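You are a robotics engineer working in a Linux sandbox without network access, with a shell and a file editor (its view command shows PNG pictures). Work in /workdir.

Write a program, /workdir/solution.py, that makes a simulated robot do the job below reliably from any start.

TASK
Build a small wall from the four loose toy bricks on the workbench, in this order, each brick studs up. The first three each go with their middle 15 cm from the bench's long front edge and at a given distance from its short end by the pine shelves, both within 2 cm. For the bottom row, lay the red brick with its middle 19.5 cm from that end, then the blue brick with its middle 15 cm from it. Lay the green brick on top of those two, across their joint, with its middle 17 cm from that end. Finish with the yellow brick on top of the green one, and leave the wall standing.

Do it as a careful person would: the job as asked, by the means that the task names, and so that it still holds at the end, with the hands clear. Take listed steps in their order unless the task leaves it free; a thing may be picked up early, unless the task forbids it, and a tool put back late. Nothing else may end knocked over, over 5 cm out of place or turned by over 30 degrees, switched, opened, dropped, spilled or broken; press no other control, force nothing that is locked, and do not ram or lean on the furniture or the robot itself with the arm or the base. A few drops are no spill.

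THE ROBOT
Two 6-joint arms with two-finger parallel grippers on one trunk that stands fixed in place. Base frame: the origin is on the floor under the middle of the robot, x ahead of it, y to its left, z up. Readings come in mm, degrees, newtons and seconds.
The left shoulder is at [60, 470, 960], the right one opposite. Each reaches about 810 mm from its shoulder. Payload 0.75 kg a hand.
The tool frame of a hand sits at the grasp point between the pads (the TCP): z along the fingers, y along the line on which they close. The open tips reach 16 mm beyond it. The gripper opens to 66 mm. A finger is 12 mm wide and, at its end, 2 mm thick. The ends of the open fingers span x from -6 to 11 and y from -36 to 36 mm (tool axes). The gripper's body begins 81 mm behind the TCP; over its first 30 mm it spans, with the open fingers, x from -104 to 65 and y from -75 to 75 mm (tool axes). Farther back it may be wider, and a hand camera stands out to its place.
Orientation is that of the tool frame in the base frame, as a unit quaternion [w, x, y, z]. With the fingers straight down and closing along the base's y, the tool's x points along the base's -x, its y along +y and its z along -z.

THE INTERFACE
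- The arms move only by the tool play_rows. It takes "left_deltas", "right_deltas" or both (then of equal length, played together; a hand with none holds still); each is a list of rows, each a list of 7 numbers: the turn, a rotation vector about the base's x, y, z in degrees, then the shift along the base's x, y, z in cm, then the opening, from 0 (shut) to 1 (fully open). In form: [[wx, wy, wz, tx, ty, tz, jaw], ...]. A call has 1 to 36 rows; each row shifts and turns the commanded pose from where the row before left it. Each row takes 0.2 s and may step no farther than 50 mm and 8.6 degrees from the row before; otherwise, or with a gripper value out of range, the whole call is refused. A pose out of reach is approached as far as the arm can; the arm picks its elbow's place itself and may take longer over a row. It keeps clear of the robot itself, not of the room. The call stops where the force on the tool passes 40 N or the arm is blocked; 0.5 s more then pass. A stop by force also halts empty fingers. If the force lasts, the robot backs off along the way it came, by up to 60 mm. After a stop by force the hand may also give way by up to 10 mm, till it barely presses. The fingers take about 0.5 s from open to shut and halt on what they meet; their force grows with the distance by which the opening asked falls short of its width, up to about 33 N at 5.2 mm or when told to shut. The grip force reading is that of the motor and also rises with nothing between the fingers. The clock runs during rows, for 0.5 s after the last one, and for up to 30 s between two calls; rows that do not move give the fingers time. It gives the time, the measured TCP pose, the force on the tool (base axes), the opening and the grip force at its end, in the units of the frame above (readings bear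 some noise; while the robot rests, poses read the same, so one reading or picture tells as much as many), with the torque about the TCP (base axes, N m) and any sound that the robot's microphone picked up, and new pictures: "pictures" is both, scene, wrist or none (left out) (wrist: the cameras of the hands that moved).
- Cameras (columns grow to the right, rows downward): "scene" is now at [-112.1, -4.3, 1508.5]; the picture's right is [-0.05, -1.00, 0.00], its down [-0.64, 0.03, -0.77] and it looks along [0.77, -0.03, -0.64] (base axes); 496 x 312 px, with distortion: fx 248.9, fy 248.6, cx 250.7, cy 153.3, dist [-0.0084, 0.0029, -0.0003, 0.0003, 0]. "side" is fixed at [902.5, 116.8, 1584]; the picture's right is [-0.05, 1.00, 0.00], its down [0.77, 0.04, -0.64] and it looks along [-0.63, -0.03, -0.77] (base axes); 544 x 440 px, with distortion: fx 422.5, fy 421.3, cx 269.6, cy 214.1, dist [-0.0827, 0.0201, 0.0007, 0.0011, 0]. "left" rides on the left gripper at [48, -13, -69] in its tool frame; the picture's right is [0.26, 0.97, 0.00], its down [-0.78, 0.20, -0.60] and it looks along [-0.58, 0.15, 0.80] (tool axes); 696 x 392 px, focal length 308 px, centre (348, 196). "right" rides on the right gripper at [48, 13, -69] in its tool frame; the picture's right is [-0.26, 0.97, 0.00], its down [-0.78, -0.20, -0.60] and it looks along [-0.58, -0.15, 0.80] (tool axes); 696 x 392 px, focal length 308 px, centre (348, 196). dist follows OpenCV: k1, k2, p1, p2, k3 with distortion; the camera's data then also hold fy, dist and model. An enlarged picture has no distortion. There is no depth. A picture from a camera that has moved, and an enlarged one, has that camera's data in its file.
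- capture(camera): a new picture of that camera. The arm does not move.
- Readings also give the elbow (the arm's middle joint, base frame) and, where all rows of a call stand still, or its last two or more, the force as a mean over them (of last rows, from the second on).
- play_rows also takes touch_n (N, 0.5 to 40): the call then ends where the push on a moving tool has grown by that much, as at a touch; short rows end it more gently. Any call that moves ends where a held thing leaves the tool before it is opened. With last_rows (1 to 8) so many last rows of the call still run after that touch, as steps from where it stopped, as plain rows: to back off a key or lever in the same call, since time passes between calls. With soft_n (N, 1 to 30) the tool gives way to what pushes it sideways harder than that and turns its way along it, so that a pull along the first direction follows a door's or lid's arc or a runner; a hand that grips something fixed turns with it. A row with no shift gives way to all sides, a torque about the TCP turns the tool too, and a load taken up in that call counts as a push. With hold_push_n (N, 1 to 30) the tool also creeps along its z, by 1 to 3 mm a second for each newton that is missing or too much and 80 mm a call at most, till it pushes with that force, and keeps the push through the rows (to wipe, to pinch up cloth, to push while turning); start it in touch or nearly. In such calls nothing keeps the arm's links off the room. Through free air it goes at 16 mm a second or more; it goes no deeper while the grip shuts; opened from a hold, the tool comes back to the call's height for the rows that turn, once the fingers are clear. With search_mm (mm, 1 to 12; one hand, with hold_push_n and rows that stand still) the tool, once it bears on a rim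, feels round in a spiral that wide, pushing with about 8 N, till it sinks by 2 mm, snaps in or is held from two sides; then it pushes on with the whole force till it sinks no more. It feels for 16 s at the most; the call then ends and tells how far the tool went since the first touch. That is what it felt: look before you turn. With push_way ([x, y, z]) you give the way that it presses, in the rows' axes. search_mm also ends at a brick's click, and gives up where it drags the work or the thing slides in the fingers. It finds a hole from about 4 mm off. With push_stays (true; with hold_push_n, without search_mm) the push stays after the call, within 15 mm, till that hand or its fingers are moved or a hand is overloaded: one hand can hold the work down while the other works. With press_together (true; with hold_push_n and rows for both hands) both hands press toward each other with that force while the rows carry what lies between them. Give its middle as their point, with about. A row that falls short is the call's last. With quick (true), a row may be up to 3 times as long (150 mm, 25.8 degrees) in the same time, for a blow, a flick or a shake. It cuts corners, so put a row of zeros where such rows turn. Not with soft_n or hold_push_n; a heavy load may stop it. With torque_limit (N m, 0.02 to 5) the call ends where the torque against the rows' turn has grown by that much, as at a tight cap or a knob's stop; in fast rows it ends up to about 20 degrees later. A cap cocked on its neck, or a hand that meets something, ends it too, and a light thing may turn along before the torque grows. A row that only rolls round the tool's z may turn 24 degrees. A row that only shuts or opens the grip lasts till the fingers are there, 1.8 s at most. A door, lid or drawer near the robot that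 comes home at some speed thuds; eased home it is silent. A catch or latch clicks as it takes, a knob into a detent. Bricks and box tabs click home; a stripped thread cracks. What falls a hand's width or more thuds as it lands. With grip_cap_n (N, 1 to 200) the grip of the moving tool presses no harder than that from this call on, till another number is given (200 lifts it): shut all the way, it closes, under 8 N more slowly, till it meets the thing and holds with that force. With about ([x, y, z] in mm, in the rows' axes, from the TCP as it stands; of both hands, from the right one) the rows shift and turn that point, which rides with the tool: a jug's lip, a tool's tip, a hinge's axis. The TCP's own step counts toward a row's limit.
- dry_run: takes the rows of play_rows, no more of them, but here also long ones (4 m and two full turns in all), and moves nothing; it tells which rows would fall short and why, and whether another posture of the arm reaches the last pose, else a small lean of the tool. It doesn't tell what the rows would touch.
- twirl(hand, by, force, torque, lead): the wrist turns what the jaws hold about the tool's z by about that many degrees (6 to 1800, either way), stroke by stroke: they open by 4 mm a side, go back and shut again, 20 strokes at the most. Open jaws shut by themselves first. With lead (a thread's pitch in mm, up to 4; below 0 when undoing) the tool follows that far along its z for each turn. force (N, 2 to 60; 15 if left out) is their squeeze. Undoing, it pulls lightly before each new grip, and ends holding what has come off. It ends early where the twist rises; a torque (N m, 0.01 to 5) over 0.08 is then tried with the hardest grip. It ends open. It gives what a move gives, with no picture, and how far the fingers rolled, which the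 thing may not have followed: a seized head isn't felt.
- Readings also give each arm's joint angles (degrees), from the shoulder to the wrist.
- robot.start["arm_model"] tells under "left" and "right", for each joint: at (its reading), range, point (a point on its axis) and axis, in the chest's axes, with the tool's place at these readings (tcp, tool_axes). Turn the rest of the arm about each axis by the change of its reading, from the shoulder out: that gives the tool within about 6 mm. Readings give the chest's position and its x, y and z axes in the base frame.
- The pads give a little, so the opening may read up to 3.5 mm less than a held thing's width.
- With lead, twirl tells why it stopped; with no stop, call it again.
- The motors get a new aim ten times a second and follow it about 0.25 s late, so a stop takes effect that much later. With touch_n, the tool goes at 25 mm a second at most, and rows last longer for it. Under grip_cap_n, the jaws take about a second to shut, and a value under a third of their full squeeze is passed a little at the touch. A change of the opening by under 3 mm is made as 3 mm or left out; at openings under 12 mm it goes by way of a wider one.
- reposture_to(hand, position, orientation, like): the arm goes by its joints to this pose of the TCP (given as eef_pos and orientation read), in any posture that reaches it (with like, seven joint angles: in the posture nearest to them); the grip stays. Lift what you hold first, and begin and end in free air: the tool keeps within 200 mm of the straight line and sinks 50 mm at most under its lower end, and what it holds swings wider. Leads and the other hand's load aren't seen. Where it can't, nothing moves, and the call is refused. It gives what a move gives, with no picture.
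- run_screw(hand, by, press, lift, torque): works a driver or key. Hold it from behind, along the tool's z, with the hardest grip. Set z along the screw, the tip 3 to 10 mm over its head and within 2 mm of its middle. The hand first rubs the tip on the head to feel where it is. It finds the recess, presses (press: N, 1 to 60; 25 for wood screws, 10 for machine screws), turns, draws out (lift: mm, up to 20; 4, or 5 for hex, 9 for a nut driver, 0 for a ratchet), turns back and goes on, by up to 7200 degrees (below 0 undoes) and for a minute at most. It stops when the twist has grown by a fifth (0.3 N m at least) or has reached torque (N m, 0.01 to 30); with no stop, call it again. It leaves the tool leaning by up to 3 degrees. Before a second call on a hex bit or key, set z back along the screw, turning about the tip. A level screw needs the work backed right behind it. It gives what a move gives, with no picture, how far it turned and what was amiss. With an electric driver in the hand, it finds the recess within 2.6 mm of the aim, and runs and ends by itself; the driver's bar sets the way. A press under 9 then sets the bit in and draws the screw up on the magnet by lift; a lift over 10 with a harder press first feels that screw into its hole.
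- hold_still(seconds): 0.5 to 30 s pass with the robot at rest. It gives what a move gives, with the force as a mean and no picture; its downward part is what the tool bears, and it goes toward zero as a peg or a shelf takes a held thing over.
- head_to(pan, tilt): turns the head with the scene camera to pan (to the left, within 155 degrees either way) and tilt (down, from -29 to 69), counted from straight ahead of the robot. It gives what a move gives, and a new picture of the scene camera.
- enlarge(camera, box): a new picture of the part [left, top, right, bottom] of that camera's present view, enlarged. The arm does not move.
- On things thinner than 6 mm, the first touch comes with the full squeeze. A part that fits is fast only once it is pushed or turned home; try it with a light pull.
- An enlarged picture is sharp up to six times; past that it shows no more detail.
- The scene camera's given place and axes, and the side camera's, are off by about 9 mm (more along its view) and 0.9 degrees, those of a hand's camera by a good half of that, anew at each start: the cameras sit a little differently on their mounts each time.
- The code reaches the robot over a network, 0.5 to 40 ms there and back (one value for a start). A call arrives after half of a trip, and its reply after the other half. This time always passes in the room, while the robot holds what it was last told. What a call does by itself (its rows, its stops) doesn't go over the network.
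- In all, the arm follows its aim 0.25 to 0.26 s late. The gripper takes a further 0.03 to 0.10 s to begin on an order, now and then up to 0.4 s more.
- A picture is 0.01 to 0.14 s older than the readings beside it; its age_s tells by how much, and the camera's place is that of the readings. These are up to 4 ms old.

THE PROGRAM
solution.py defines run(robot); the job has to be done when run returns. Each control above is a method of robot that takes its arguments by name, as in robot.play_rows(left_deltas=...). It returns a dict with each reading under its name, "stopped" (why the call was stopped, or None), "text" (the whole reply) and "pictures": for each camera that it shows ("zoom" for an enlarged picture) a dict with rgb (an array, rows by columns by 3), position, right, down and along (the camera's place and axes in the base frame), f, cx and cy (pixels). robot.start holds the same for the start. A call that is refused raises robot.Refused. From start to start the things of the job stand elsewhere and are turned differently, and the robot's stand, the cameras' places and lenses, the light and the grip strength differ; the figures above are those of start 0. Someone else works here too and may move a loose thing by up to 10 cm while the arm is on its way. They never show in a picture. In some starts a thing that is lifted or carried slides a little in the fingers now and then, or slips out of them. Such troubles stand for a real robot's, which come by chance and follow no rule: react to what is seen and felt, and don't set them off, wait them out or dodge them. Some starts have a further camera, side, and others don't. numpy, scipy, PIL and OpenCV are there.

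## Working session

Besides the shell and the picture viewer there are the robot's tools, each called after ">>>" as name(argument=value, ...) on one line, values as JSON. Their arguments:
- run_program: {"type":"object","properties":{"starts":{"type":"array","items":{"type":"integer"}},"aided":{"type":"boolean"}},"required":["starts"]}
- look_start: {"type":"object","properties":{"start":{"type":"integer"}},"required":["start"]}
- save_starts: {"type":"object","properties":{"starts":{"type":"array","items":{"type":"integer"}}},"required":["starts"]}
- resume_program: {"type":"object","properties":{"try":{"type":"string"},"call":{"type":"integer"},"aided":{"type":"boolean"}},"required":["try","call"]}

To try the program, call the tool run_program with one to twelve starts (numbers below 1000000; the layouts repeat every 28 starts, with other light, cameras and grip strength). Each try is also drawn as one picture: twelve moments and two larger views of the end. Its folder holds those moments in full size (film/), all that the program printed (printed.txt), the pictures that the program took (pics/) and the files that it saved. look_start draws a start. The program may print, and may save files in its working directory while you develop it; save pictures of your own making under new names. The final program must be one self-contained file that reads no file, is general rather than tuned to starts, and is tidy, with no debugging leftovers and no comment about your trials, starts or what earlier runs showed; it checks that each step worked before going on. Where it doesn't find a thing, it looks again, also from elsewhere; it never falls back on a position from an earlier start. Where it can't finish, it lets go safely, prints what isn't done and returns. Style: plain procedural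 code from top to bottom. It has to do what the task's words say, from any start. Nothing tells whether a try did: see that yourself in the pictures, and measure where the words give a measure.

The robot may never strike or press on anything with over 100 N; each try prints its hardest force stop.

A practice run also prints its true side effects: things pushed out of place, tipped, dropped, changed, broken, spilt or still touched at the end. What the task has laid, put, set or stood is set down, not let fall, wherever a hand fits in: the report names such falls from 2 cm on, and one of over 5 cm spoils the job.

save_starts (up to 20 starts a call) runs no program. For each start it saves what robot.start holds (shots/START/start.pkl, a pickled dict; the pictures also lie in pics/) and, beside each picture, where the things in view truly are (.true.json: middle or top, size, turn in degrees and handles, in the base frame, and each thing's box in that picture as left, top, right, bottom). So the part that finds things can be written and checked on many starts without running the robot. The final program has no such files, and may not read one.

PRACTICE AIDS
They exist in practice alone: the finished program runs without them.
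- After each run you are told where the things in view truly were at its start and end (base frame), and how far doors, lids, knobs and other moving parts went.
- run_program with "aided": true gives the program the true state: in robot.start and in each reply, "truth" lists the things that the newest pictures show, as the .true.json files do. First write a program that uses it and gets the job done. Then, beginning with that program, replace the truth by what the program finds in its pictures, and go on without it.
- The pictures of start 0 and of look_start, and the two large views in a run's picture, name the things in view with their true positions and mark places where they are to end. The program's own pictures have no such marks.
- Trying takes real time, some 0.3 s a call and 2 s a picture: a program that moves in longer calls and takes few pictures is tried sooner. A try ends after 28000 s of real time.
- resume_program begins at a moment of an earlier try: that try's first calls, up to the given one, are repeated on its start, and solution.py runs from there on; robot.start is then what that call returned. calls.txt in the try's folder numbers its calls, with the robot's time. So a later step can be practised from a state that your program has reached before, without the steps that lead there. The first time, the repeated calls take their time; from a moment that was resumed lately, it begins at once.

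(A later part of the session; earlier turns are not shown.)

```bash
    points = points[norm(points, axis=1) < 1500]
    if len(points) < 100:
        return None
    lines = []
    for angle in np.radians(np.arange(0, 360, 0.5)):
        inward = np.array([np.cos(angle), np.sin(angle)])
        depths = points @ inward
        votes = np.convolve(np.histogram(depths, np.arange(0, 1500, 2))[0], [1, 1, 1], "same")
        votes[int(max(np.percentile(depths, 35), 0) / 2) + 2:] = 0
        lines.append((votes.max(), 2 * votes.argmax() + 1, inward))
    pairs = [(lines[k], lines[(k + 180 + skew) % 720]) for k in range(720) for skew in range(-8, 9)]
    first, second = max(pairs, key=lambda pair: pair[0][0] * pair[1][0])
    if min(first[0], second[0]) < 40:
        return None
    return eye + solve([first[2], second[2]], [first[1], second[1]]), first[2], second[2]


def trace_edge(world, view, corner, along, inward):
    """Two pixels on an edge of the top: the innermost strong change in brightness along it."""
    spans, depths = np.arange(30, 350, 2.0), np.arange(24, -16, -0.5)
    ground = corner + spans[:, None, None] * along + depths[:, None] * inward
    back = inv(view_pose(view, world["state"]))

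    def to_pixels(flat):
        return project(view, apply(back, np.insert(flat, 2, bench_height(world), axis=-1)))

    pixels = to_pixels(ground)
    colours, visible = sample(view["rgb"], pixels), in_picture(view, pixels).all(1)
    found = []
    for part in np.split(np.arange(len(spans)), 8):
        if visible[part].all():
            profile = np.median(colours[part], axis=0)
            change = np.r_[0, 0, norm(profile[4:] - profile[:-4], axis=1), 0, 0]
            first = np.argmax(change > max(0.35 * change.max(), 6))
            near = slice(max(first - 2, 0), first + 10)
            weights = (change[near] - 0.7 * change[near].max()).clip(1e-6)
            found.append((spans[part].mean(), np.average(depths[near], weights=weights)))
    if len(found) < 4:
        return None
    span, depth = np.transpose(found)
    lines = [np.polyfit(span[list(pair)], depth[list(pair)], 1) for pair in itertools.combinations(range(len(span)), 2)]
    good = max((np.abs(np.polyval(line, span) - depth) < 1.2 for line in lines), key=np.sum)
    if good.sum() < 4:
        return None
    ends = span[good][[0, -1]]
    return to_pixels(corner + np.outer(ends, along) + np.outer(np.polyval(np.polyfit(span[good], depth[good], 1), ends), inward))


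def find_bench(world, view):
    """Measures the bench's corner; its front edge is the one along which the top runs on farther."""
    rough = rough_corner(world, view)
    if rough is None:
        return False
    corner, along, inward = rough
    wide = dict(make_view(world["scene"]), arm=None, read=camera_pose(world["scene"]))
    top = on_plane(wide, world["state"], np.argwhere(bare_top(wide))[:, ::-1])[:, :2] - corner
    debug("extents", np.percentile(top @ along, 98), np.percentile(top @ inward, 98))
    if len(top) and np.percentile(top @ along, 98) < np.percentile(top @ inward, 98):
        along, inward = inward, along
    front, end = trace_edge(world, view, corner, along, inward), trace_edge(world, view, corner, inward, along)
    if front is None or end is None:
        return False
    world["state"][SLOT["bench"][[0, 1, 3]]] = (*corner, np.degrees(np.arctan2(along[1], along[0])))

    def misfit(state):
        points = apply(inv(bench_pose(state)), on_plane(view, state, np.vstack([front, end])))
        return np.r_[points[:2, 1], points[2:, 0]]

    if not correct(world, misfit, 0.5 * np.eye(4), view_parts(view)):
        return False
    world["side"] = np.sign(along[0] * inward[1] - along[1] * inward[0])
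    return True


def on_bench(world, from_end, from_front, height=0.0, yaw=0.0):
    return bench_pose(world["state"]) @ flat_pose(from_end, world["side"] * from_front, height, yaw)


def bench_place(world, points):
    """Distances from the short end and the front edge, and height over the top."""
    return apply(inv(bench_pose(world["state"])), points) * (1, world["side"], 1)


def overview(world):
    return head_view(world, on_bench(world, 200, 130)[:3, 3], 560)


def map_clutter(world, view):
    """A plan of the bench top, a millimetre a cell, that marks all but bare wood and the bricks."""
    hue, saturation, value = cv2.split(cv2.cvtColor(cv2.GaussianBlur(view["rgb"], (0, 0), 1) / 255, cv2.COLOR_RGB2HSV))
    top = bare_top(view)
    usual_hue, usual_saturation, usual_value = (np.median(channel[top]) for channel in (hue, saturation, value))
    off_hue = np.abs(wrap(hue - usual_hue))
    strange = ((value < 0.45 * usual_value) | ((off_hue > 9) & (value < 0.9))
               | ((off_hue > 3) & (saturation > usual_saturation + 0.06))
               | ((saturation < 0.5 * usual_saturation) & (value < usual_value))).astype(np.uint8)
    back = inv(view_pose(view, world["state"]))
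    for colour in world["bricks"]:
        strange[cv2.dilate(silhouette(view, BRICK, back @ brick_pose(world, colour)), np.ones((9, 9), np.uint8)) > 0] = 0
    cells = np.stack(np.meshgrid(*(np.arange(size) - MAP_RIM for size in MAP_SIZE), [0], indexing="ij"), -1)[:, :, 0]
    pixels = project(view, apply(back @ bench_pose(world["state"]), cells * (1, world["side"], 1)))
    plan = (sample(strange.astype(np.float32), pixels) > 0.5) | ~in_picture(view, pixels)
    plan = (plan & (cells[..., :2].min(-1) > 5)).astype(np.uint8)
    plan = cv2.morphologyEx(plan, cv2.MORPH_OPEN, np.ones((13, 13), np.uint8))
    return cv2.morphologyEx(plan, cv2.MORPH_CLOSE, np.ones((31, 31), np.uint8))


def colour_patches(world, view, colour):
    """Places on the bench, in reach, where a brick-sized patch of this colour shows; likeliest first."""
    _, _, stats, centres = cv2.connectedComponentsWithStats((view["like"][colour] > 0.5).astype(np.uint8))
    eye = view_pose(view, world["state"])[:3, 3]
    patches = []
    for area, centre in zip(stats[1:, cv2.CC_STAT_AREA], centres[1:]):
        if area < 25:
            continue
        place = on_plane(view, world["state"], centre, HEIGHT / 2)
        size = area * (norm(place - eye) / view["f"]) ** 2 / (1.1 * LENGTH * WIDTH)
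        spare = max(arm["links"].sum() - norm(place - arm["shoulder"]) for arm in world["arms"])
        if 0.25 < size < 2.5 and spare > 0 and bench_place(world, place)[:2].min() > -12:
            patches.append((abs(np.log(size)) - min(spare, 100) / 200, place))
    return [place for _, place in sorted(patches, key=lambda patch: patch[0])[:3]]


def identify_brick(world, view, colour, place):
    """Tests whether a patch of colour is the brick, and if so starts to track it there."""
    camera = view_pose(view, world["state"])
    others = blockers(world, view, colour)
    guess = inv(camera) @ pose(place - MIDDLE)
    fit = search_brick(view, colour, guess, (6, 6, 6, 3, 3, 10), others, range(0, 180, 12))
    fit = fit and fit_brick(view, colour, fit["pose"], (40, 40, 40, 6, 6, 10), others)
    debug_fit(world, view, colour, fit)
    if not fit or fit["share"] < 0.7:
        return False
    where = camera @ fit["pose"]
    where[:3, 3] = on_plane(view, world["state"], project(view, fit["pose"][:3, 3]))
    set_brick(world, colour, flat_pose(*where[:3, 3], yaw_of(where)), (100, 100, 0.1, 0.1, 0.1, 30))
    if take_in(world, view, colour, fit):
        return True
    set_brick(world, colour, where, (100, 100, 15, 20, 20, 30))
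    return take_in(world, view, colour, fit)


def survey(world, close_ups=()):
    """Checks every brick with the head, finds those that are not where they were, and maps the clutter."""
    view = overview(world)
    for colour in [colour for colour in COLOURS if colour in world["bricks"]]:
        if colour in close_ups or not sight_brick(world, view, colour):
            if not sight_brick(world, head_view(world, brick_pose(world, colour)[:3, 3], 1500), colour):
                del world["bricks"][colour]
    for colour in [colour for colour in COLOURS if colour not in world["bricks"]]:
        for place in colour_patches(world, view, colour):
            if identify_brick(world, head_view(world, place, 1500), colour, place):
                break
    world["clutter"] = map_clutter(world, view)
    debug_survey(world, view)

E
python3 - <<'E'
s=open('/workdir/my/parts/00_head.py').read()
s=s.replace("CLUTTER_HEIGHT = 55.0\n","CLUTTER_HEIGHT = 55.0\nMAP_SIZE, MAP_RIM = (760, 600), 150  # the plan of the bench top, and how far it extends past the edges\n")
open('/workdir/my/parts/00_head.py','w').write(s)
E
cat > my/parts/50_motion.py <<'E'

# ---------------------------------------------------------------- moving an arm

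def read_arm(arm, reply):
    """Takes over the readings; the tool's place is read more finely than the joints, so it refines them."""
    hand = arm["hand"]
    joints = np.array(reply[hand + "_joint angles"], float)[arm["moving"]]
    tool, slopes = forward(arm, joints)
    miss = reply[hand + "_eef_pos"] - tool[:3, 3]
    arm["joints"] = joints + slopes[:3].T @ solve(slopes[:3] @ slopes[:3].T + 5 * np.eye(3), miss)
    arm["width"], arm["force"] = reply[hand + "_gripper_width"], np.array(reply[hand + "_ft_force"], float)


def lag_scale(arm, joints):
    """The shoulder's friction grows with its load, and so with how far out the wrist is."""
    wrist = apply(forward(arm, joints)[0], (0, 0, -arm["links"][2]))
    return np.array([1, 0.2 + 0.85 * norm((wrist - arm["shoulder"])[:2]) / arm["links"][:2].sum(), 1, 1, 1, 1])


def command_joints(world, arm, aim):
    """Commands these joint angles outright, so that the command from which rows start is known."""
    tool = forward(arm, aim)[0]
    like = np.zeros(7)
    like[arm["moving"]] = aim
    turn = np.roll(Rotation.from_matrix(tool[:3, :3]).as_quat(), 1)
    try:
        reply = world["robot"].reposture_to(hand=arm["hand"], position=tool[:3, 3].tolist(),
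                                            orientation=turn.tolist(), like=like.tolist())
    except world["robot"].Refused as refusal:
        debug("REFUSED", refusal)
        return False
    arm["aim"] = aim
    read_arm(arm, reply)
    return reply["stopped"] is None


def play(world, arm, aims, rest=1):
    """Plays a list of joint commands as rows; tells whether all of them ran."""
    rows, last, jaw = [], forward(arm, arm["aim"])[0], float(np.clip(arm["opening"] / FULL_OPENING, 0, 1))
    for aim in aims:
        tool = forward(arm, aim)[0]
        step = pose_error(last, tool)
        count = int(max(norm(step[:3]) / 45, norm(step[3:]) / 8)) + 1
        rows += [[*(step[3:] / count).tolist(), *(step[:3] / count / 10).tolist(), jaw]] * count
        arm["aim"], last = aim, tool
    rows += [[0.0] * 6 + [jaw]] * rest
    arm["parked"] = False
    for first in range(0, len(rows), 36):
        reply = world["robot"].play_rows(**{arm["hand"] + "_deltas": rows[first:first + 36]})
        read_arm(arm, reply)
        debug_reply(world, arm, reply)
        if reply["stopped"]:
            arm["aim"] = arm["joints"] - arm["lag"].mean(0) * lag_scale(arm, arm["joints"])
            command_joints(world, arm, arm["aim"])
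            return False
    return True


def set_jaws(world, arm, opening):
    arm["opening"] = opening
    play(world, arm, [], rest=4)


def follow(world, arm, path, learn=True):
    """Takes the joints along a path, leading each by the lag that its friction causes."""
    here, aim, aims = arm["joints"], arm["aim"], []
    ways, each = np.full(6, -1), np.arange(6)
    for joints in path:
        moves = np.abs(joints - here) > 0.04
        new_ways = np.where(moves, joints < here, ways)
        lag = arm["lag"][new_ways, each] * lag_scale(arm, joints)
        ready = np.where(moves & (new_ways != ways), here - lag, aim)
        if np.abs(ready - aim).max() > 0.5 and not aims:
            aims.append(aim + 0.85 * (ready - aim))
        aim, here, ways = np.where(moves, joints - lag, aim), np.where(moves, joints, here), new_ways
        aims.append(aim)
    if not play(world, arm, aims):
        return False
    if learn:
        seen = (arm["joints"] - arm["aim"]) / lag_scale(arm, arm["joints"])
        for k in each[ways >= 0]:
            arm["lag"][ways[k], k] += 0.6 * (seen[k] - arm["lag"][ways[k], k])
        arm["lag"] = np.clip(arm["lag"], JOINT_LAG - 1, JOINT_LAG + 1)
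    return True


def between(start, end, stride):
    """Tool poses on the way from start to end, with the fingertips on a straight line."""
    first, last = apply(start, TIP), apply(end, TIP)
    turn = pose_error(start, end)[3:]
    count = int(max(norm(last - first) / stride, norm(turn) / 5)) + 1
    return [pose(first + share * (last - first), rotation(share * turn) @ start[:3, :3]) @ pose(-TIP)
            for share in np.arange(1, count + 1) / count]


def move(world, arm, targets, stride=16.0, learn=True):
    """Moves the tool through true poses; tells whether it could and did."""
    path, last = [arm["joints"]], tool_pose(arm, world["state"])
    for target in targets:
        for tool in between(last, target, stride):
            path.append(joints_for(world, arm, tool, path[-1]))
            if path[-1] is None:
                debug("OUT OF REACH", tool[:3, 3])
                return False
        last = target
    return follow(world, arm, path[1:], learn)


def tip_error(world, arm, target):
    return pose_error(tool_pose(arm, world["state"]) @ pose(TIP), target @ pose(TIP))


def is_at(world, arm, target, slack):
    error = tip_error(world, arm, target)
    return norm(error[:2]) < slack[0] and abs(error[2]) < slack[1] and norm(error[3:]) < 1 + slack[0]


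def settle(world, arm, target, slack, stride=6.0):
    """Moves to a pose and corrects until within (sideways, vertical) slack, as far as friction allows."""
    for _ in range(5):
        if is_at(world, arm, target, slack):
            break
        if not move(world, arm, [target], stride):
            return False
        debug("   settle", tip_error(world, arm, target).round(1), arm["force"], level=1)
    return True


def hand_view(world, arm):
    picture = world["robot"].capture(camera=arm["hand"])["pictures"][arm["hand"]]
    return dict(make_view(picture), arm=dict(arm))


def pointing(tip, heading, tilt):
    """The tool with its fingertips at a point, pointing down and tilted toward a heading."""
    return pose(tip, rotation((0, 0, heading)) @ rotation((0, 180 - tilt, 0))) @ pose(-TIP)


def toward(world, arm, target, distance, height, tilt):
    """The tool at a distance from its shoulder on the way to a target, at a height over the bench."""
    way = (target - arm["shoulder"])[:2] / norm((target - arm["shoulder"])[:2])
    tip = np.r_[arm["shoulder"][:2] + distance * way, bench_height(world) + height]
    return pointing(tip, np.degrees(np.arctan2(way[1], way[0])), tilt)


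def rest_pose(world, arm):
    """Drawn in toward the shoulder, out of the head's view of the bench and out of the other arm's way."""
    return toward(world, arm, np.array([550.0, 0, 0]), 290, 170, 10)

E
cat > my/parts/60_plan.py <<'E'

# ---------------------------------------------------------------- planning

def outline_points(step=6.0):
    """Points all over a brick's bounding box."""
    spans = ((-LENGTH / 2, LENGTH / 2), (-WIDTH / 2, WIDTH / 2), (0, HEIGHT))
    return np.array(list(itertools.product(*(np.linspace(a, b, int((b - a) / step) + 1) for a, b in spans))))


def hand_points(arm, opening):
    """Points on the fingertips, and on the rest of the hand that can meet something, in the tool frame."""
    def fingers(lengths):
        return np.vstack([np.array(finger_pieces(opening, length))[:, ::2].reshape(-1, 3) for length in lengths])

    knuckles = box((-28, -opening / 2 - 28, -56), (28, opening / 2 + 28, -46))
    rail = list(itertools.product((-20, 22), np.linspace(-75, 75, 11), (-100, -72)))
    camera = apply(inv(arm["mount"]), box((-10, -10, -22), (10, 10, 0)))
    far_side = box((-104, -24, -130), (-60, 24, -88))
    return fingers((0, 5, 11, 18)), np.vstack([fingers((27, 38, 50)), knuckles, rail, camera, far_side])


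def distance_map(plan):
    """Signed distance from the marked cells of a plan."""
    return (cv2.distanceTransform(1 - plan, cv2.DIST_L2, 5) - cv2.distanceTransform(plan, cv2.DIST_L2, 5)).clip(-500, 500)


def brick_layers(world, colours):
    """For each of these bricks, its height and the distances from its footprint."""
    layers = []
    for colour in colours:
        corners = bench_place(world, apply(brick_pose(world, colour), outline_points()))
        plan = np.zeros(MAP_SIZE, np.uint8)
        cv2.fillConvexPoly(plan, cv2.convexHull(np.round(corners[:, 1::-1] + MAP_RIM).astype(np.int32)), 1)
        layers.append((corners[:, 2].max(), distance_map(plan)))
    return layers


def clutter_layers(world):
    return [(CLUTTER_HEIGHT, distance_map(world["clutter"]))]


def placed(world, poses, points):
    """The bench places of a set of points at each of many poses."""
    poses = np.asarray(poses)
    return bench_place(world, points @ poses[..., :3, :3].swapaxes(-1, -2) + poses[..., None, :3, 3])


def clearance(places, layers):
    """How near each set of places comes to the obstacles; below zero where it is inside one."""
    cells = np.clip(np.round(places[..., :2] + MAP_RIM).astype(int), 0, np.array(MAP_SIZE) - 1)
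    least = np.full(places.shape[:-2], 500.0)
    for height, distances in layers:
        aside, above = distances[cells[..., 0], cells[..., 1]], places[..., 2] - height
        gaps = np.where((aside > 0) & (above > 0), np.hypot(aside, above), np.maximum(aside, above))
        least = np.minimum(least, gaps.min(-1))
    return least


def posture_cost(arm, tools):
    """How awkward each tool pose is for the arm; infinite where it is out of reach."""
    upper, fore, hand = arm["links"]
    fingers = tools[..., :3, 2]
    wrist = tools[..., :3, 3] - hand * fingers - arm["shoulder"]
    distance = norm(wrist, axis=-1)
    out = wrist / distance[..., None]
    across = np.cross((0, 0, 1), out)
    across /= norm(across, axis=-1, keepdims=True)
    elbow = np.degrees(np.arccos(np.clip((distance ** 2 - upper ** 2 - fore ** 2) / (2 * upper * fore), -1, 1)))
    dip = np.arccos(np.clip((fore ** 2 + distance ** 2 - upper ** 2) / (2 * fore * distance), -1, 1))[..., None]
    forearm = np.cos(dip) * out + np.sin(dip) * np.cross(across, out)
    hinge = np.cross(forearm, fingers)
    hinge /= norm(hinge, axis=-1, keepdims=True) + 1e-9
    bend, twist, roll, tilt = (np.degrees(np.arccos(np.clip(np.sum(a * b, -1), -1, 1))) for a, b in (
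        (forearm, fingers), (hinge, across), (hinge, tools[..., :3, 1]), (fingers, np.array([0, 0, -1]))))
    cost = (3 * ramp(elbow, 50, 22) ** 2 + 2 * ramp(bend, 35, 15) ** 2 + ramp(twist, 35, 80) ** 2
            + 1.5 * ramp(roll, 60, 150) ** 2 + 2 * ramp(tilt, 22, 52) ** 2 + 0.2 * ramp(tilt, 15, 0))
    return np.where((elbow > 22) & (bend > 15) & (bend < 118) & (twist < 80) & (roll < 150), cost, np.inf)


def hand_cost(world, arm, tools, opening, bricks, clutter):
    """The cost of having the hand at each tool pose, for its posture and for what it comes near."""
    cost = posture_cost(arm, tools)
    able = np.isfinite(cost)
    tips, rest = hand_points(arm, opening)
    places = placed(world, tools[able], np.vstack([tips, rest]))
    to_bricks, to_clutter = clearance(places, bricks), clearance(places, clutter)
    to_bench = places[:, len(tips):, 2].min(-1)
    cost[able] += np.where((to_bricks > 1.5) & (to_bench > 6),
                           5 * ramp(to_bricks, 10, 0) ** 2 + 2 * ramp(to_bench, 14, 6) ** 2
                           + 5 * (np.maximum(12 - to_clutter, 0) / 12) ** 2, np.inf)
    return cost


def grasp_options():
    """Ways to hold a brick: the tool's pose in its frame from either side, and the width between the fingers."""
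    options = []
    for tilt in range(0, 51, 5):
        height = 3 + 5 * np.sin(np.radians(tilt))
        for heading, slide, size in ((90, 0, LENGTH), (0, 0, WIDTH), (0, -8, WIDTH)):
            sides = [flat_pose(0, 0, 0, heading + turn) @ pointing((slide, 0, height), 0, tilt) for turn in (0, 180)]
            options.append((np.array(sides), size, 0.4 * (slide != 0)))
    return options


def grasp_costs(world, poses, colours):
    """The cost of each grasp of a brick at each pose, among these bricks: [pose, arm, option, side]."""
    bricks, clutter = brick_layers(world, colours), clutter_layers(world)
    return np.array([[extra + hand_cost(world, arm, np.array(poses)[:, None] @ sides, size + JAW_ROOM, bricks, clutter)
                      for sides, size, extra in grasp_options()] for arm in world["arms"]]).transpose(2, 0, 1, 3)


def to_site(places):
    """How far each set of bench places stays from the wall and the room that the fingers need at its ends."""
    middle = (FROM_END["red"] + FROM_END["blue"]) / 2
    beyond = np.abs(places[..., :2] - (middle, FROM_FRONT)) - (LENGTH + JOINT / 2 + 14, WIDTH / 2 + 4)
    return norm(beyond.clip(0), axis=-1).min(-1)


def free_spots(world, colours):
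    """Poses where a brick can be put down for a while, with a cost for each."""
    poses = np.array([on_bench(world, from_end, from_front, 0, yaw) for from_end in range(50, 420, 30)
                      for from_front in range(45, 230, 25) for yaw in range(0, 180, 30)])
    places = placed(world, poses, outline_points(10))
    to_edge, to_wall = places[..., :2].min((-1, -2)), to_site(places)
    to_things = clearance(places, brick_layers(world, colours) + clutter_layers(world))
    cost = ramp(to_edge, 50, 20) + ramp(to_wall, 70, 20) + 2 * ramp(to_things, 50, 15) ** 2
    good = (to_edge > 20) & (to_wall > 20) & (to_things > 15)
    return poses[good], cost[good]


def plan_move(world, colour, laid, ignored=(), aside=False):
    """The first move of the cheapest way to get a brick to the wall, with up to two stops for a new grip.

    With aside, the first move has to end at a free spot."""
    others = [other for other in world["bricks"] if other != colour and other not in ignored]
    picks = grasp_costs(world, [brick_pose(world, colour)], others)[0]
    near_wall = [] if aside else [other for other in others if other not in laid]
    lays = grasp_costs(world, [wall_pose(world, colour, laid)], near_wall)[0]
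    onward, spots = (np.full_like(lays, np.inf) if aside else lays)[None], [None]
    if np.isfinite(picks).any() and (picks.min(-1) + onward[0].min(-1)).min() > EXTRA_MOVE:
        poses, spot_cost = free_spots(world, others)
        stops, finish = grasp_costs(world, poses, others), lays.min(-1)
        for _ in range(2):
            rest = spot_cost + EXTRA_MOVE + (stops.min(-1) + finish).min((1, 2)).clip(max=40 if aside else np.inf)
            via = stops + rest[:, None, None, None]
            finish = np.minimum(finish, via.min((0, 3), initial=np.inf))
        onward, spots = np.concatenate([onward, via]), spots + list(poses)
    total = picks.min(-1)[..., None] + onward
    spot, arm, option, side = np.unravel_index(np.argmin(total), total.shape)
    sides, size, _ = grasp_options()[option]
    return dict(cost=total.min(), colour=colour, arm=world["arms"][arm], size=size, spot=spots[spot],
                grasp=sides[np.argmin(picks[arm, option])])


def wall_pose(world, colour, laid):
    """Where a brick belongs, lined up with those of the wall that it lies beside or on."""
    middle, step = (FROM_END["red"] + FROM_END["blue"]) / 2, (LENGTH + JOINT) / 2
    offset = dict(red=step, blue=-step, green=0.0, yellow=0.0)
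    guides = [other for other in dict(red=(), blue=("red",), green=("red", "blue"), yellow=("green",))[colour]
              if other in laid]
    centres = [bench_place(world, brick_pose(world, other)[:3, 3])[:2] - (offset[other], 0) for other in guides]
    centre = np.mean(centres, axis=0) if centres else (middle, FROM_FRONT)
    return on_bench(world, centre[0] + offset[colour], centre[1], ROW[colour] * HEIGHT)


def laid_bricks(world):
    """The bricks that lie as the task asks, counted in its order up to the first that doesn't."""
    laid = []
    for colour in COLOURS:
        if colour not in world["bricks"]:
            break
        where = brick_pose(world, colour)
        off = inv(wall_pose(world, colour, laid)) @ where
        asked = norm(bench_place(world, where[:3, 3])[:2] - (FROM_END[colour], FROM_FRONT))
        if (norm(off[:2, 3]) > (5.5 if laid else 9) or abs(off[2, 3]) > 4 or lean_of(off) > 6
                or abs(wrap(yaw_of(off), 180)) > 10 or (asked > 14 and colour != "yellow")):
            break
        laid.append(colour)
    return laid


def next_move(world, laid):
    """Clears the wall's site, topmost brick first; then takes the next brick, or one that is in its way."""
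    colour = COLOURS[len(laid)]
    loose = [other for other in world["bricks"] if other not in laid]
    places = {other: placed(world, brick_pose(world, other), outline_points()) for other in loose}
    on_site = sorted((other for other in loose if other != colour and to_site(places[other]) < 8),
                     key=lambda other: -places[other][:, 2].max())
    for other in on_site:
        plan = plan_move(world, other, laid, aside=True)
        if np.isfinite(plan["cost"]):
            return plan
    plan = plan_move(world, colour, laid, aside=bool(on_site))
    best = plan["cost"]
    for other in loose:
        if other != colour and best > 2 * EXTRA_MOVE:
            cost = plan_move(world, colour, laid, ignored=[other])["cost"] + 1.5 * EXTRA_MOVE
            if cost < best:
                clearing = plan_move(world, other, laid, aside=True)
                if np.isfinite(clearing["cost"]):
                    best, plan = cost, clearing
    return plan if np.isfinite(plan["cost"]) else None

E
cat > my/parts/70_task.py <<'E'

# ---------------------------------------------------------------- picking and laying

def travel(world, arm, target):
    """Goes up, across and down to a pose, no higher than the things on the way call for."""
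    layers = brick_layers(world, world["bricks"]) + clutter_layers(world)
    points = np.vstack(hand_points(arm, max(arm["width"], arm["opening"])))
    if arm["held"]:
        points = np.vstack([points, apply(arm["grip"], outline_points())])
    for _ in range(4):
        start = tool_pose(arm, world["state"])
        lows = placed(world, [start, target], points)[..., 2].min(-1)
        for height in range(18 if arm["held"] else 40, 100, 4):
            up, over = (shifted(end, (0, 0, max(height - low, 0))) for end, low in zip((start, target), lows))
            if clearance(placed(world, [up] + between(up, over, 8), points), layers).min() > (9 if arm["held"] else 18):
                break
        if move(world, arm, [up, over, target], 12 if arm["held"] else 20):
            return True
        if arm["held"] and not is_holding(arm):
            break
    return False


def park(world, arm):
    if not arm["parked"]:
        arm["parked"] = travel(world, arm, rest_pose(world, arm))


def is_holding(arm):
    return arm["width"] > HEIGHT / 2


def look(world, arm):
    """Takes a picture with the hand and learns from it; gives the bricks that are where they should be."""
    view, seen = hand_view(world, arm), []
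    if arm["held"]:
        fit = search_brick(view, arm["held"], arm["mount"] @ arm["grip"], (3, 3, 3, 8, 8, 8), blockers(world, view, arm["held"]))
        debug_fit(world, view, arm["held"], fit)
        if fit:
            debug("   grip change", difference(arm["grip"], inv(arm["mount"]) @ fit["pose"]).round(1), "width", arm["width"], level=1)
            arm["grip"] = view["arm"]["grip"] = inv(arm["mount"]) @ fit["pose"]
            seen.append(arm["held"])
    eye = view_pose(view, world["state"])[:3, 3]
    for colour in sorted(world["bricks"], key=lambda colour: -norm(brick_pose(world, colour)[:3, 3] - eye)):
        if sight_brick(world, view, colour):
            seen.append(colour)
    debug_view(world, view)
    return seen


def calibrate(world, arm):
    """Over bare wood, finds how the hand's camera sits relative to its fingers."""
    for from_end, from_front, height in ((200, 110, 130), (300, 90, 110), (120, 90, 110)):
        target = on_bench(world, from_end, from_front)[:3, 3]
        distance = min(norm((target - arm["shoulder"])[:2]) - height - 40, 570)
        if not travel(world, arm, toward(world, arm, target, distance, height, 10)):
            continue
        shots = []
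        for opening in (24, 45, FULL_OPENING):
            set_jaws(world, arm, opening)
            shots.append((hand_view(world, arm), arm["width"]))
        mount = fit_fingers(shots, arm["mount"])
        if mount is not None:
            debug("mount", arm["hand"], difference(arm["mount"], mount).round(1))
            arm["mount"], arm["calibrated"] = mount, True
            look(world, arm)
            return True
    return False


def pick(world, arm, colour, grasp, size):
    """Comes down on a brick in steps, looking after each, and grips it."""
    planned = brick_pose(world, colour)
    arm["opening"] = FULL_OPENING
    if not travel(world, arm, shifted(planned @ grasp @ pose((0, 0, -25)), (0, 0, 28))):
        return False
    if colour not in look(world, arm) or norm(difference(planned, brick_pose(world, colour))) > 25:
        return False
    arm["opening"] = size + JAW_ROOM
    for rise, slack in ((18, (1.5, 3)), (0, (1.5, 1.2))):
        for _ in range(3):
            if not settle(world, arm, shifted(brick_pose(world, colour) @ grasp, (0, 0, rise)), slack):
                return False
            if colour not in look(world, arm):
                return False
            debug("  pick", rise, tip_error(world, arm, shifted(brick_pose(world, colour) @ grasp, (0, 0, rise))).round(1), level=1)
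            if is_at(world, arm, shifted(brick_pose(world, colour) @ grasp, (0, 0, rise)), np.add(slack, 0.7)):
                break
    set_jaws(world, arm, 0)
    debug("  gripped", arm["width"])
    if not -5 < arm["width"] - size < 3:
        set_jaws(world, arm, size + JAW_ROOM)
        return False
    arm["held"], arm["grip"] = colour, inv(tool_pose(arm, world["state"])) @ brick_pose(world, colour)
    del world["bricks"][colour]
    return colour in look(world, arm)


def holding_at(world, arm, where, colours=()):
    """The tool pose that has the held brick at a pose, either end first, and its cost."""
    tools = np.array([where @ flat_pose(0, 0, 0, yaw) @ inv(arm["grip"]) for yaw in (0, 180)])
    costs = hand_cost(world, arm, tools, arm["width"] + 6, brick_layers(world, colours), clutter_layers(world))
    here = tool_pose(arm, world["state"])
    best = np.argmin(costs + [norm(pose_error(here, tool)[3:]) / 360 for tool in tools])
    return tools[best], costs[best]


def touch_down(world, arm, depth):
    """Lowers the hand in small steps until it stops following; tells whether that happened."""
    start, aim, push = tool_pose(arm, world["state"]), arm["aim"], arm["force"][2]
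    for lowered in np.arange(1.5, depth + 3, 1.5):
        if not move(world, arm, [shifted(start, (0, 0, -lowered))], 20, learn=False):
            return False
        behind = tool_pose(arm, world["state"])[2, 3] - (start[2, 3] - lowered)
        debug("   down", lowered, "behind", round(behind, 1), arm["force"], level=1)
        if behind > 2:
            return True
    return False


def let_go(world, arm, room):
    """Opens the fingers a little, notes where the brick now lies, and lifts the hand off it."""
    where = tool_pose(arm, world["state"]) @ arm["grip"]
    row = round((where[2, 3] - bench_height(world)) / HEIGHT)
    set_brick(world, arm["held"], flat_pose(*where[:2, 3], bench_height(world) + row * HEIGHT, yaw_of(where)),
              (2, 2, 0.2, 0.3, 0.3, 4))
    arm["held"] = None
    set_jaws(world, arm, arm["width"] + room)
    move(world, arm, [shifted(tool_pose(arm, world["state"]), (0, 0, 22))], 4)
    look(world, arm)


def lay(world, arm, goal, colours, room):
    """Carries the held brick to goal(), lines it up by sight, sets it down and lets go."""
    colour = arm["held"]
    if not move(world, arm, [shifted(tool_pose(arm, world["state"]), (0, 0, 12))], 4) or colour not in look(world, arm):
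        return False
    target, cost = holding_at(world, arm, goal(), colours)
    if not np.isfinite(cost) or not travel(world, arm, shifted(target, (0, 0, 14))):
        return False
    end_first = flat_pose(0, 0, 0, 180 * round(yaw_of(inv(goal()) @ target @ arm["grip"]) / 180))
    for rise, slack in ((14, (1.5, 3)), (3, (1.0, 1.5))):
        for attempt in range(5):
            if not is_holding(arm) or colour not in look(world, arm):
                return False
            target = shifted(goal() @ end_first @ inv(arm["grip"]), (0, 0, rise))
            debug("  lay", rise, tip_error(world, arm, target).round(1), level=1)
            if is_at(world, arm, target, np.add(slack, 0.5)):
                break
            if not settle(world, arm, target, slack, 4):
                return False
    if not touch_down(world, arm, 9):
        return False
    debug("  down at", difference(goal() @ end_first, tool_pose(arm, world["state"]) @ arm["grip"]).round(1))
    let_go(world, arm, room)
    return True


def make_move(world, plan, laid):
    arm, colour = plan["arm"], plan["colour"]
    to_wall = plan["spot"] is None
    others = [other for other in world["bricks"] if other != colour and not (to_wall and other in laid)]

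    def goal():
        return wall_pose(world, colour, laid) if to_wall else plan["spot"]

    done = (pick(world, arm, colour, plan["grasp"], plan["size"])
            and lay(world, arm, goal, others, 5 if to_wall and colour == "blue" else 10))
    if not done:
        debug("MOVE FAILED")
    if arm["held"]:
        touch_down(world, arm, 50)
        let_go(world, arm, 10)
    park(world, arm)


def run(robot):
    world = make_world(robot)
    for arm in world["arms"]:
        arm["parked"] = command_joints(world, arm, inverse(arm, rest_pose(world, arm), arm["joints"]))
    for ahead, left in ((480, 50), (400, -100), (400, 200), (650, 0)):
        turn_head(world, (ahead, left, bench_height(world)))
        if find_bench(world, head_view(world, (ahead, left, bench_height(world)), 480)):
            break
    moved = ()
    for _ in range(12):
        survey(world, moved)
        laid = laid_bricks(world)
        if len(laid) == len(COLOURS):
            break
        plan = next_move(world, laid)
        debug_plan(world, plan, laid)
        if plan["arm"]["calibrated"]:
            make_move(world, plan, laid)
        else:
            calibrate(world, plan["arm"])
            park(world, plan["arm"])
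        moved = [plan["colour"]]
    print("laid", laid)
E
python3 - <<'E'
s=open('/workdir/my/parts/00_head.py').read()
s=s.replace("FULL_OPENING = 66.0\n","FULL_OPENING = 66.0\nJAW_ROOM = 13.0  # how much wider than the brick the fingers come down\nEXTRA_MOVE = 2.5  # what the planner counts for putting a brick down and gripping it anew\n")
open('/workdir/my/parts/00_head.py','w').write(s)
s=open('/workdir/my/parts/50_motion.py').read()
s=s.replace('''def hand_view(world, arm):
''','''def hand_view(world, arm):
    """A picture from the hand. The joints' errors drift with posture, so they are less sure than at the last one."""
    slot = SLOT[arm["hand"]][:6]
    world["spread"][slot, slot] += np.square((1, 1, 1, 2, 2, 2)) * (5e-4 + 2e-4 * norm(arm["joints"] - arm["last_seen"]))
    arm["last_seen"] = arm["joints"]
''')
open('/workdir/my/parts/50_motion.py','w').write(s)
s=open('/workdir/my/parts/30_state.py').read()
s=s.replace("aim=at, lag=","aim=at, last_seen=at, lag=")
open('/workdir/my/parts/30_state.py','w').write(s)
E
cat > my/parts/90_debug.py <<'E'


import pickle, time, traceback
np.set_printoptions(precision=1, suppress=True, linewidth=200)
DBG = dict(n=0, out=None, t=0, sounds=[])
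def debug(*a, level=0):
    if DBG['out'] is None: print(*a)
    else: print(level, '%5.1f' % DBG['t'], *a, file=DBG['out'], flush=True)
def debug_fit(world, view, colour, fit):
    im = view.setdefault('dbg', view['rgb'][:, :, ::-1].astype(np.uint8).copy())
    debug('    fit', colour, fit and (round(fit['share'], 2).item(), int(fit['count'])), level=2)
    if fit:
        p, n, o = edge_points(view, BRICK, fit['pose'], blockers(world, view, colour))
        for x, oo in zip(project(view, apply(fit['pose'], p)), o): im[int(round(x[1])), int(round(x[0]))] = (255, 255, 255) if oo else (255, 0, 255)
    if view['arm'] is None and view['f'] > 900: debug_view(world, view)
def debug_view(world, view):
    DBG['n'] += 1
    if DBG['out']:
        cv2.imwrite('v%03d.jpg' % DBG['n'], view.get('dbg', view['rgb'][:, :, ::-1].astype(np.uint8)), [cv2.IMWRITE_JPEG_QUALITY, 88]); debug('   view', DBG['n'], level=1)
def debug_survey(world, view):
    debug_view(world, view)
    debug('survey', DBG['n'], 'bench', world['state'][SLOT['bench']], *['%s %s %.0f/%.0f' % (c[0], bench_place(world, brick_pose(world, c)[:3, 3]), wrap(yaw_of(brick_pose(world, c)) - world['state'][SLOT['bench'][3]], 180), lean_of(brick_pose(world, c))) for c in COLOURS if c in world['bricks']])
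    if DBG['out']: pickle.dump({k: (np.packbits(v) if k == 'clutter' else v) for k, v in world.items() if k not in ('robot', 'scene')}, open('w%03d.pkl' % DBG['n'], 'wb'))
def debug_plan(world, plan, laid):
    if plan is None: return debug('PLAN none')
    g = plan['grasp']
    debug('PLAN', len(laid), plan['colour'], plan['arm']['hand'], 'size', plan['size'], 'tilt %.0f' % (180 - lean_of(g)), 'cost %.1f' % plan['cost'],
          'wall' if plan['spot'] is None else (bench_place(world, plan['spot'][:3, 3]).round().tolist(), round(yaw_of(plan['spot']) - 45)))
def debug_reply(world, arm, reply):
    DBG['t'] = reply['time']
    if reply['stopped']: debug('STOPPED', reply['stopped'], arm['force'], arm['width'])
    for line in reply['text'].split('\n'):
        if not line.startswith(('time', 'left', 'right', 'chest', 'head', 'stopped')): debug('TEXT', line[:200])
real_run = run
def run(robot):
    DBG['out'] = open('dbg.txt', 'w'); t = time.process_time()
    try: real_run(robot)
    except Exception: debug('CRASH', traceback.format_exc()); raise
    debug('cpu', round(time.process_time() - t))
E
cat > my/build.py <<'E'
import glob,sys,re
final='final' in sys.argv
s=''.join(open(f).read() for f in sorted(glob.glob('/workdir/my/parts/*.py')) if not(final and 'debug' in f))
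if final:
    s=''.join(l for l in s.splitlines(True) if not re.match(r'\s*debug\w*\(',l)).replace(' as refusal','').rstrip()+'\n'
for a in sys.argv[1:]:
    if a.endswith('.py'): s+=open(a).read()
open('/workdir/my/dev.py' if 'dev' in sys.argv else '/workdir/solution.py','w').write(s)
E
python3 my/build.py dev; cat > my/o1.py <<'E'
exec(open('my/dev.py').read()); import sys; sys.path.insert(0,'my'); from lay import layout; from tile import tile
_d=debug
def debug(*a,level=0):
    if level==0: _d(*a)
class Fake:
    def __init__(s,L): s.start=L[0][3]; s.L=L; s.Z=[r for t,h,q,r in L if t in('bench','brick')]; s.H=[r for t,h,q,r in L if t=='head'][0]
    def head_to(s,**k): return s.H
    def enlarge(s,camera,box):
        if box[2]-box[0]>120: return s.Z[0]
        p=s.H['pictures']['scene']; d=camera_pose(p)[:3,:3]@[((box[0]+box[2])/2-p['cx'])/p['f'],((box[1]+box[3])/2-p['cy'])/p['f'],1]
        return max(s.Z[1:],key=lambda r:d@r['pictures']['zoom']['along'])
ims=[]
for s in (0,1,5,8,10):
    w=make_world(Fake(pickle.load(open(f'runs/006_start{s}/log.pkl','rb'))))
    turn_head(w,(480,50,850)); print(find_bench(w,head_view(w,(480,50,850),480)),layout(s)[0]); survey(w)
    t=time.time(); debug_plan(w,next_move(w,[]),[]); print(time.time()-t)
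    v=overview(w); cells = np.stack(np.meshgrid(*(np.arange(size) - MAP_RIM for size in MAP_SIZE), [0], indexing="ij"), -1)[:, :, 0]
    im=sample(v['rgb'],project(v,apply(inv(view_pose(v,w['state']))@bench_pose(w['state']),cells*(1,w['side'],1))))[:,:,::-1].astype(np.uint8).copy()
    cv2.drawContours(im,cv2.findContours(w['clutter'],cv2.RETR_LIST,1)[0],-1,(255,255,255),1); im[150,150::2]=255; im[150::2,150]=255; ims.append(im[110:600,110:560])
tile(ims[1:],4,'my/t1.png')
E
python3 my/o1.py
```

```text
extents 623.9982274759998 2625.986227013909
True [268.7  56.6]
survey 8 bench [251.3  76.5 857.3  45.1] r [333.3 245.2   0. ] -86/0
PLAN 0 red left size 20.0 tilt 35 cost 3.9 ([380.0, 95.0, 0.0], -210)
0.4086425304412842
extents 667.3301709944704 2362.0374538983087
True [304.1  21.2]
survey 14 bench [233.2  86.6 852.9  44.1] r [243.6  95.4  -0. ] -29/0 b [ 72.8 131.2  -0. ] 74/0 y [178.3 156.9  -0. ] -50/0
PLAN 0 yellow left size 20.0 tilt 20 cost 2.5 ([350.0, 145.0, 0.0], 59)
0.5536246299743652
extents 603.9047101207199 2138.639624524949
True [304.1  21.2]
survey 19 bench [285.9  35.6 857.5  43.9] r [246.  98.  -0.] 70/0 g [352.1 146.1   0. ] -5/0 y [133.6  66.6   1.5] 41/7
PLAN 0 red left size 40.0 tilt 25 cost 0.1 wall
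0.16328144073486328
extents 601.8626721413651 2498.2060837324425
True [268.7  56.6]
survey 24 bench [275.7  76.9 850.1  45.6] g [160.3  57.7   0. ] 85/0 y [200.7  74.8  -0. ] -74/0Traceback (most recent call last):
  File "/workdir/my/o1.py", line 16, in <module>
    t=time.time(); debug_plan(w,next_move(w,[]),[]); print(time.time()-t)
                                ~~~~~~~~~^^^^^^
  File "<string>", line 1063, in next_move
  File "<string>", line 1006, in plan_move
  File "<string>", line 421, in brick_pose
KeyError: 'red'
```

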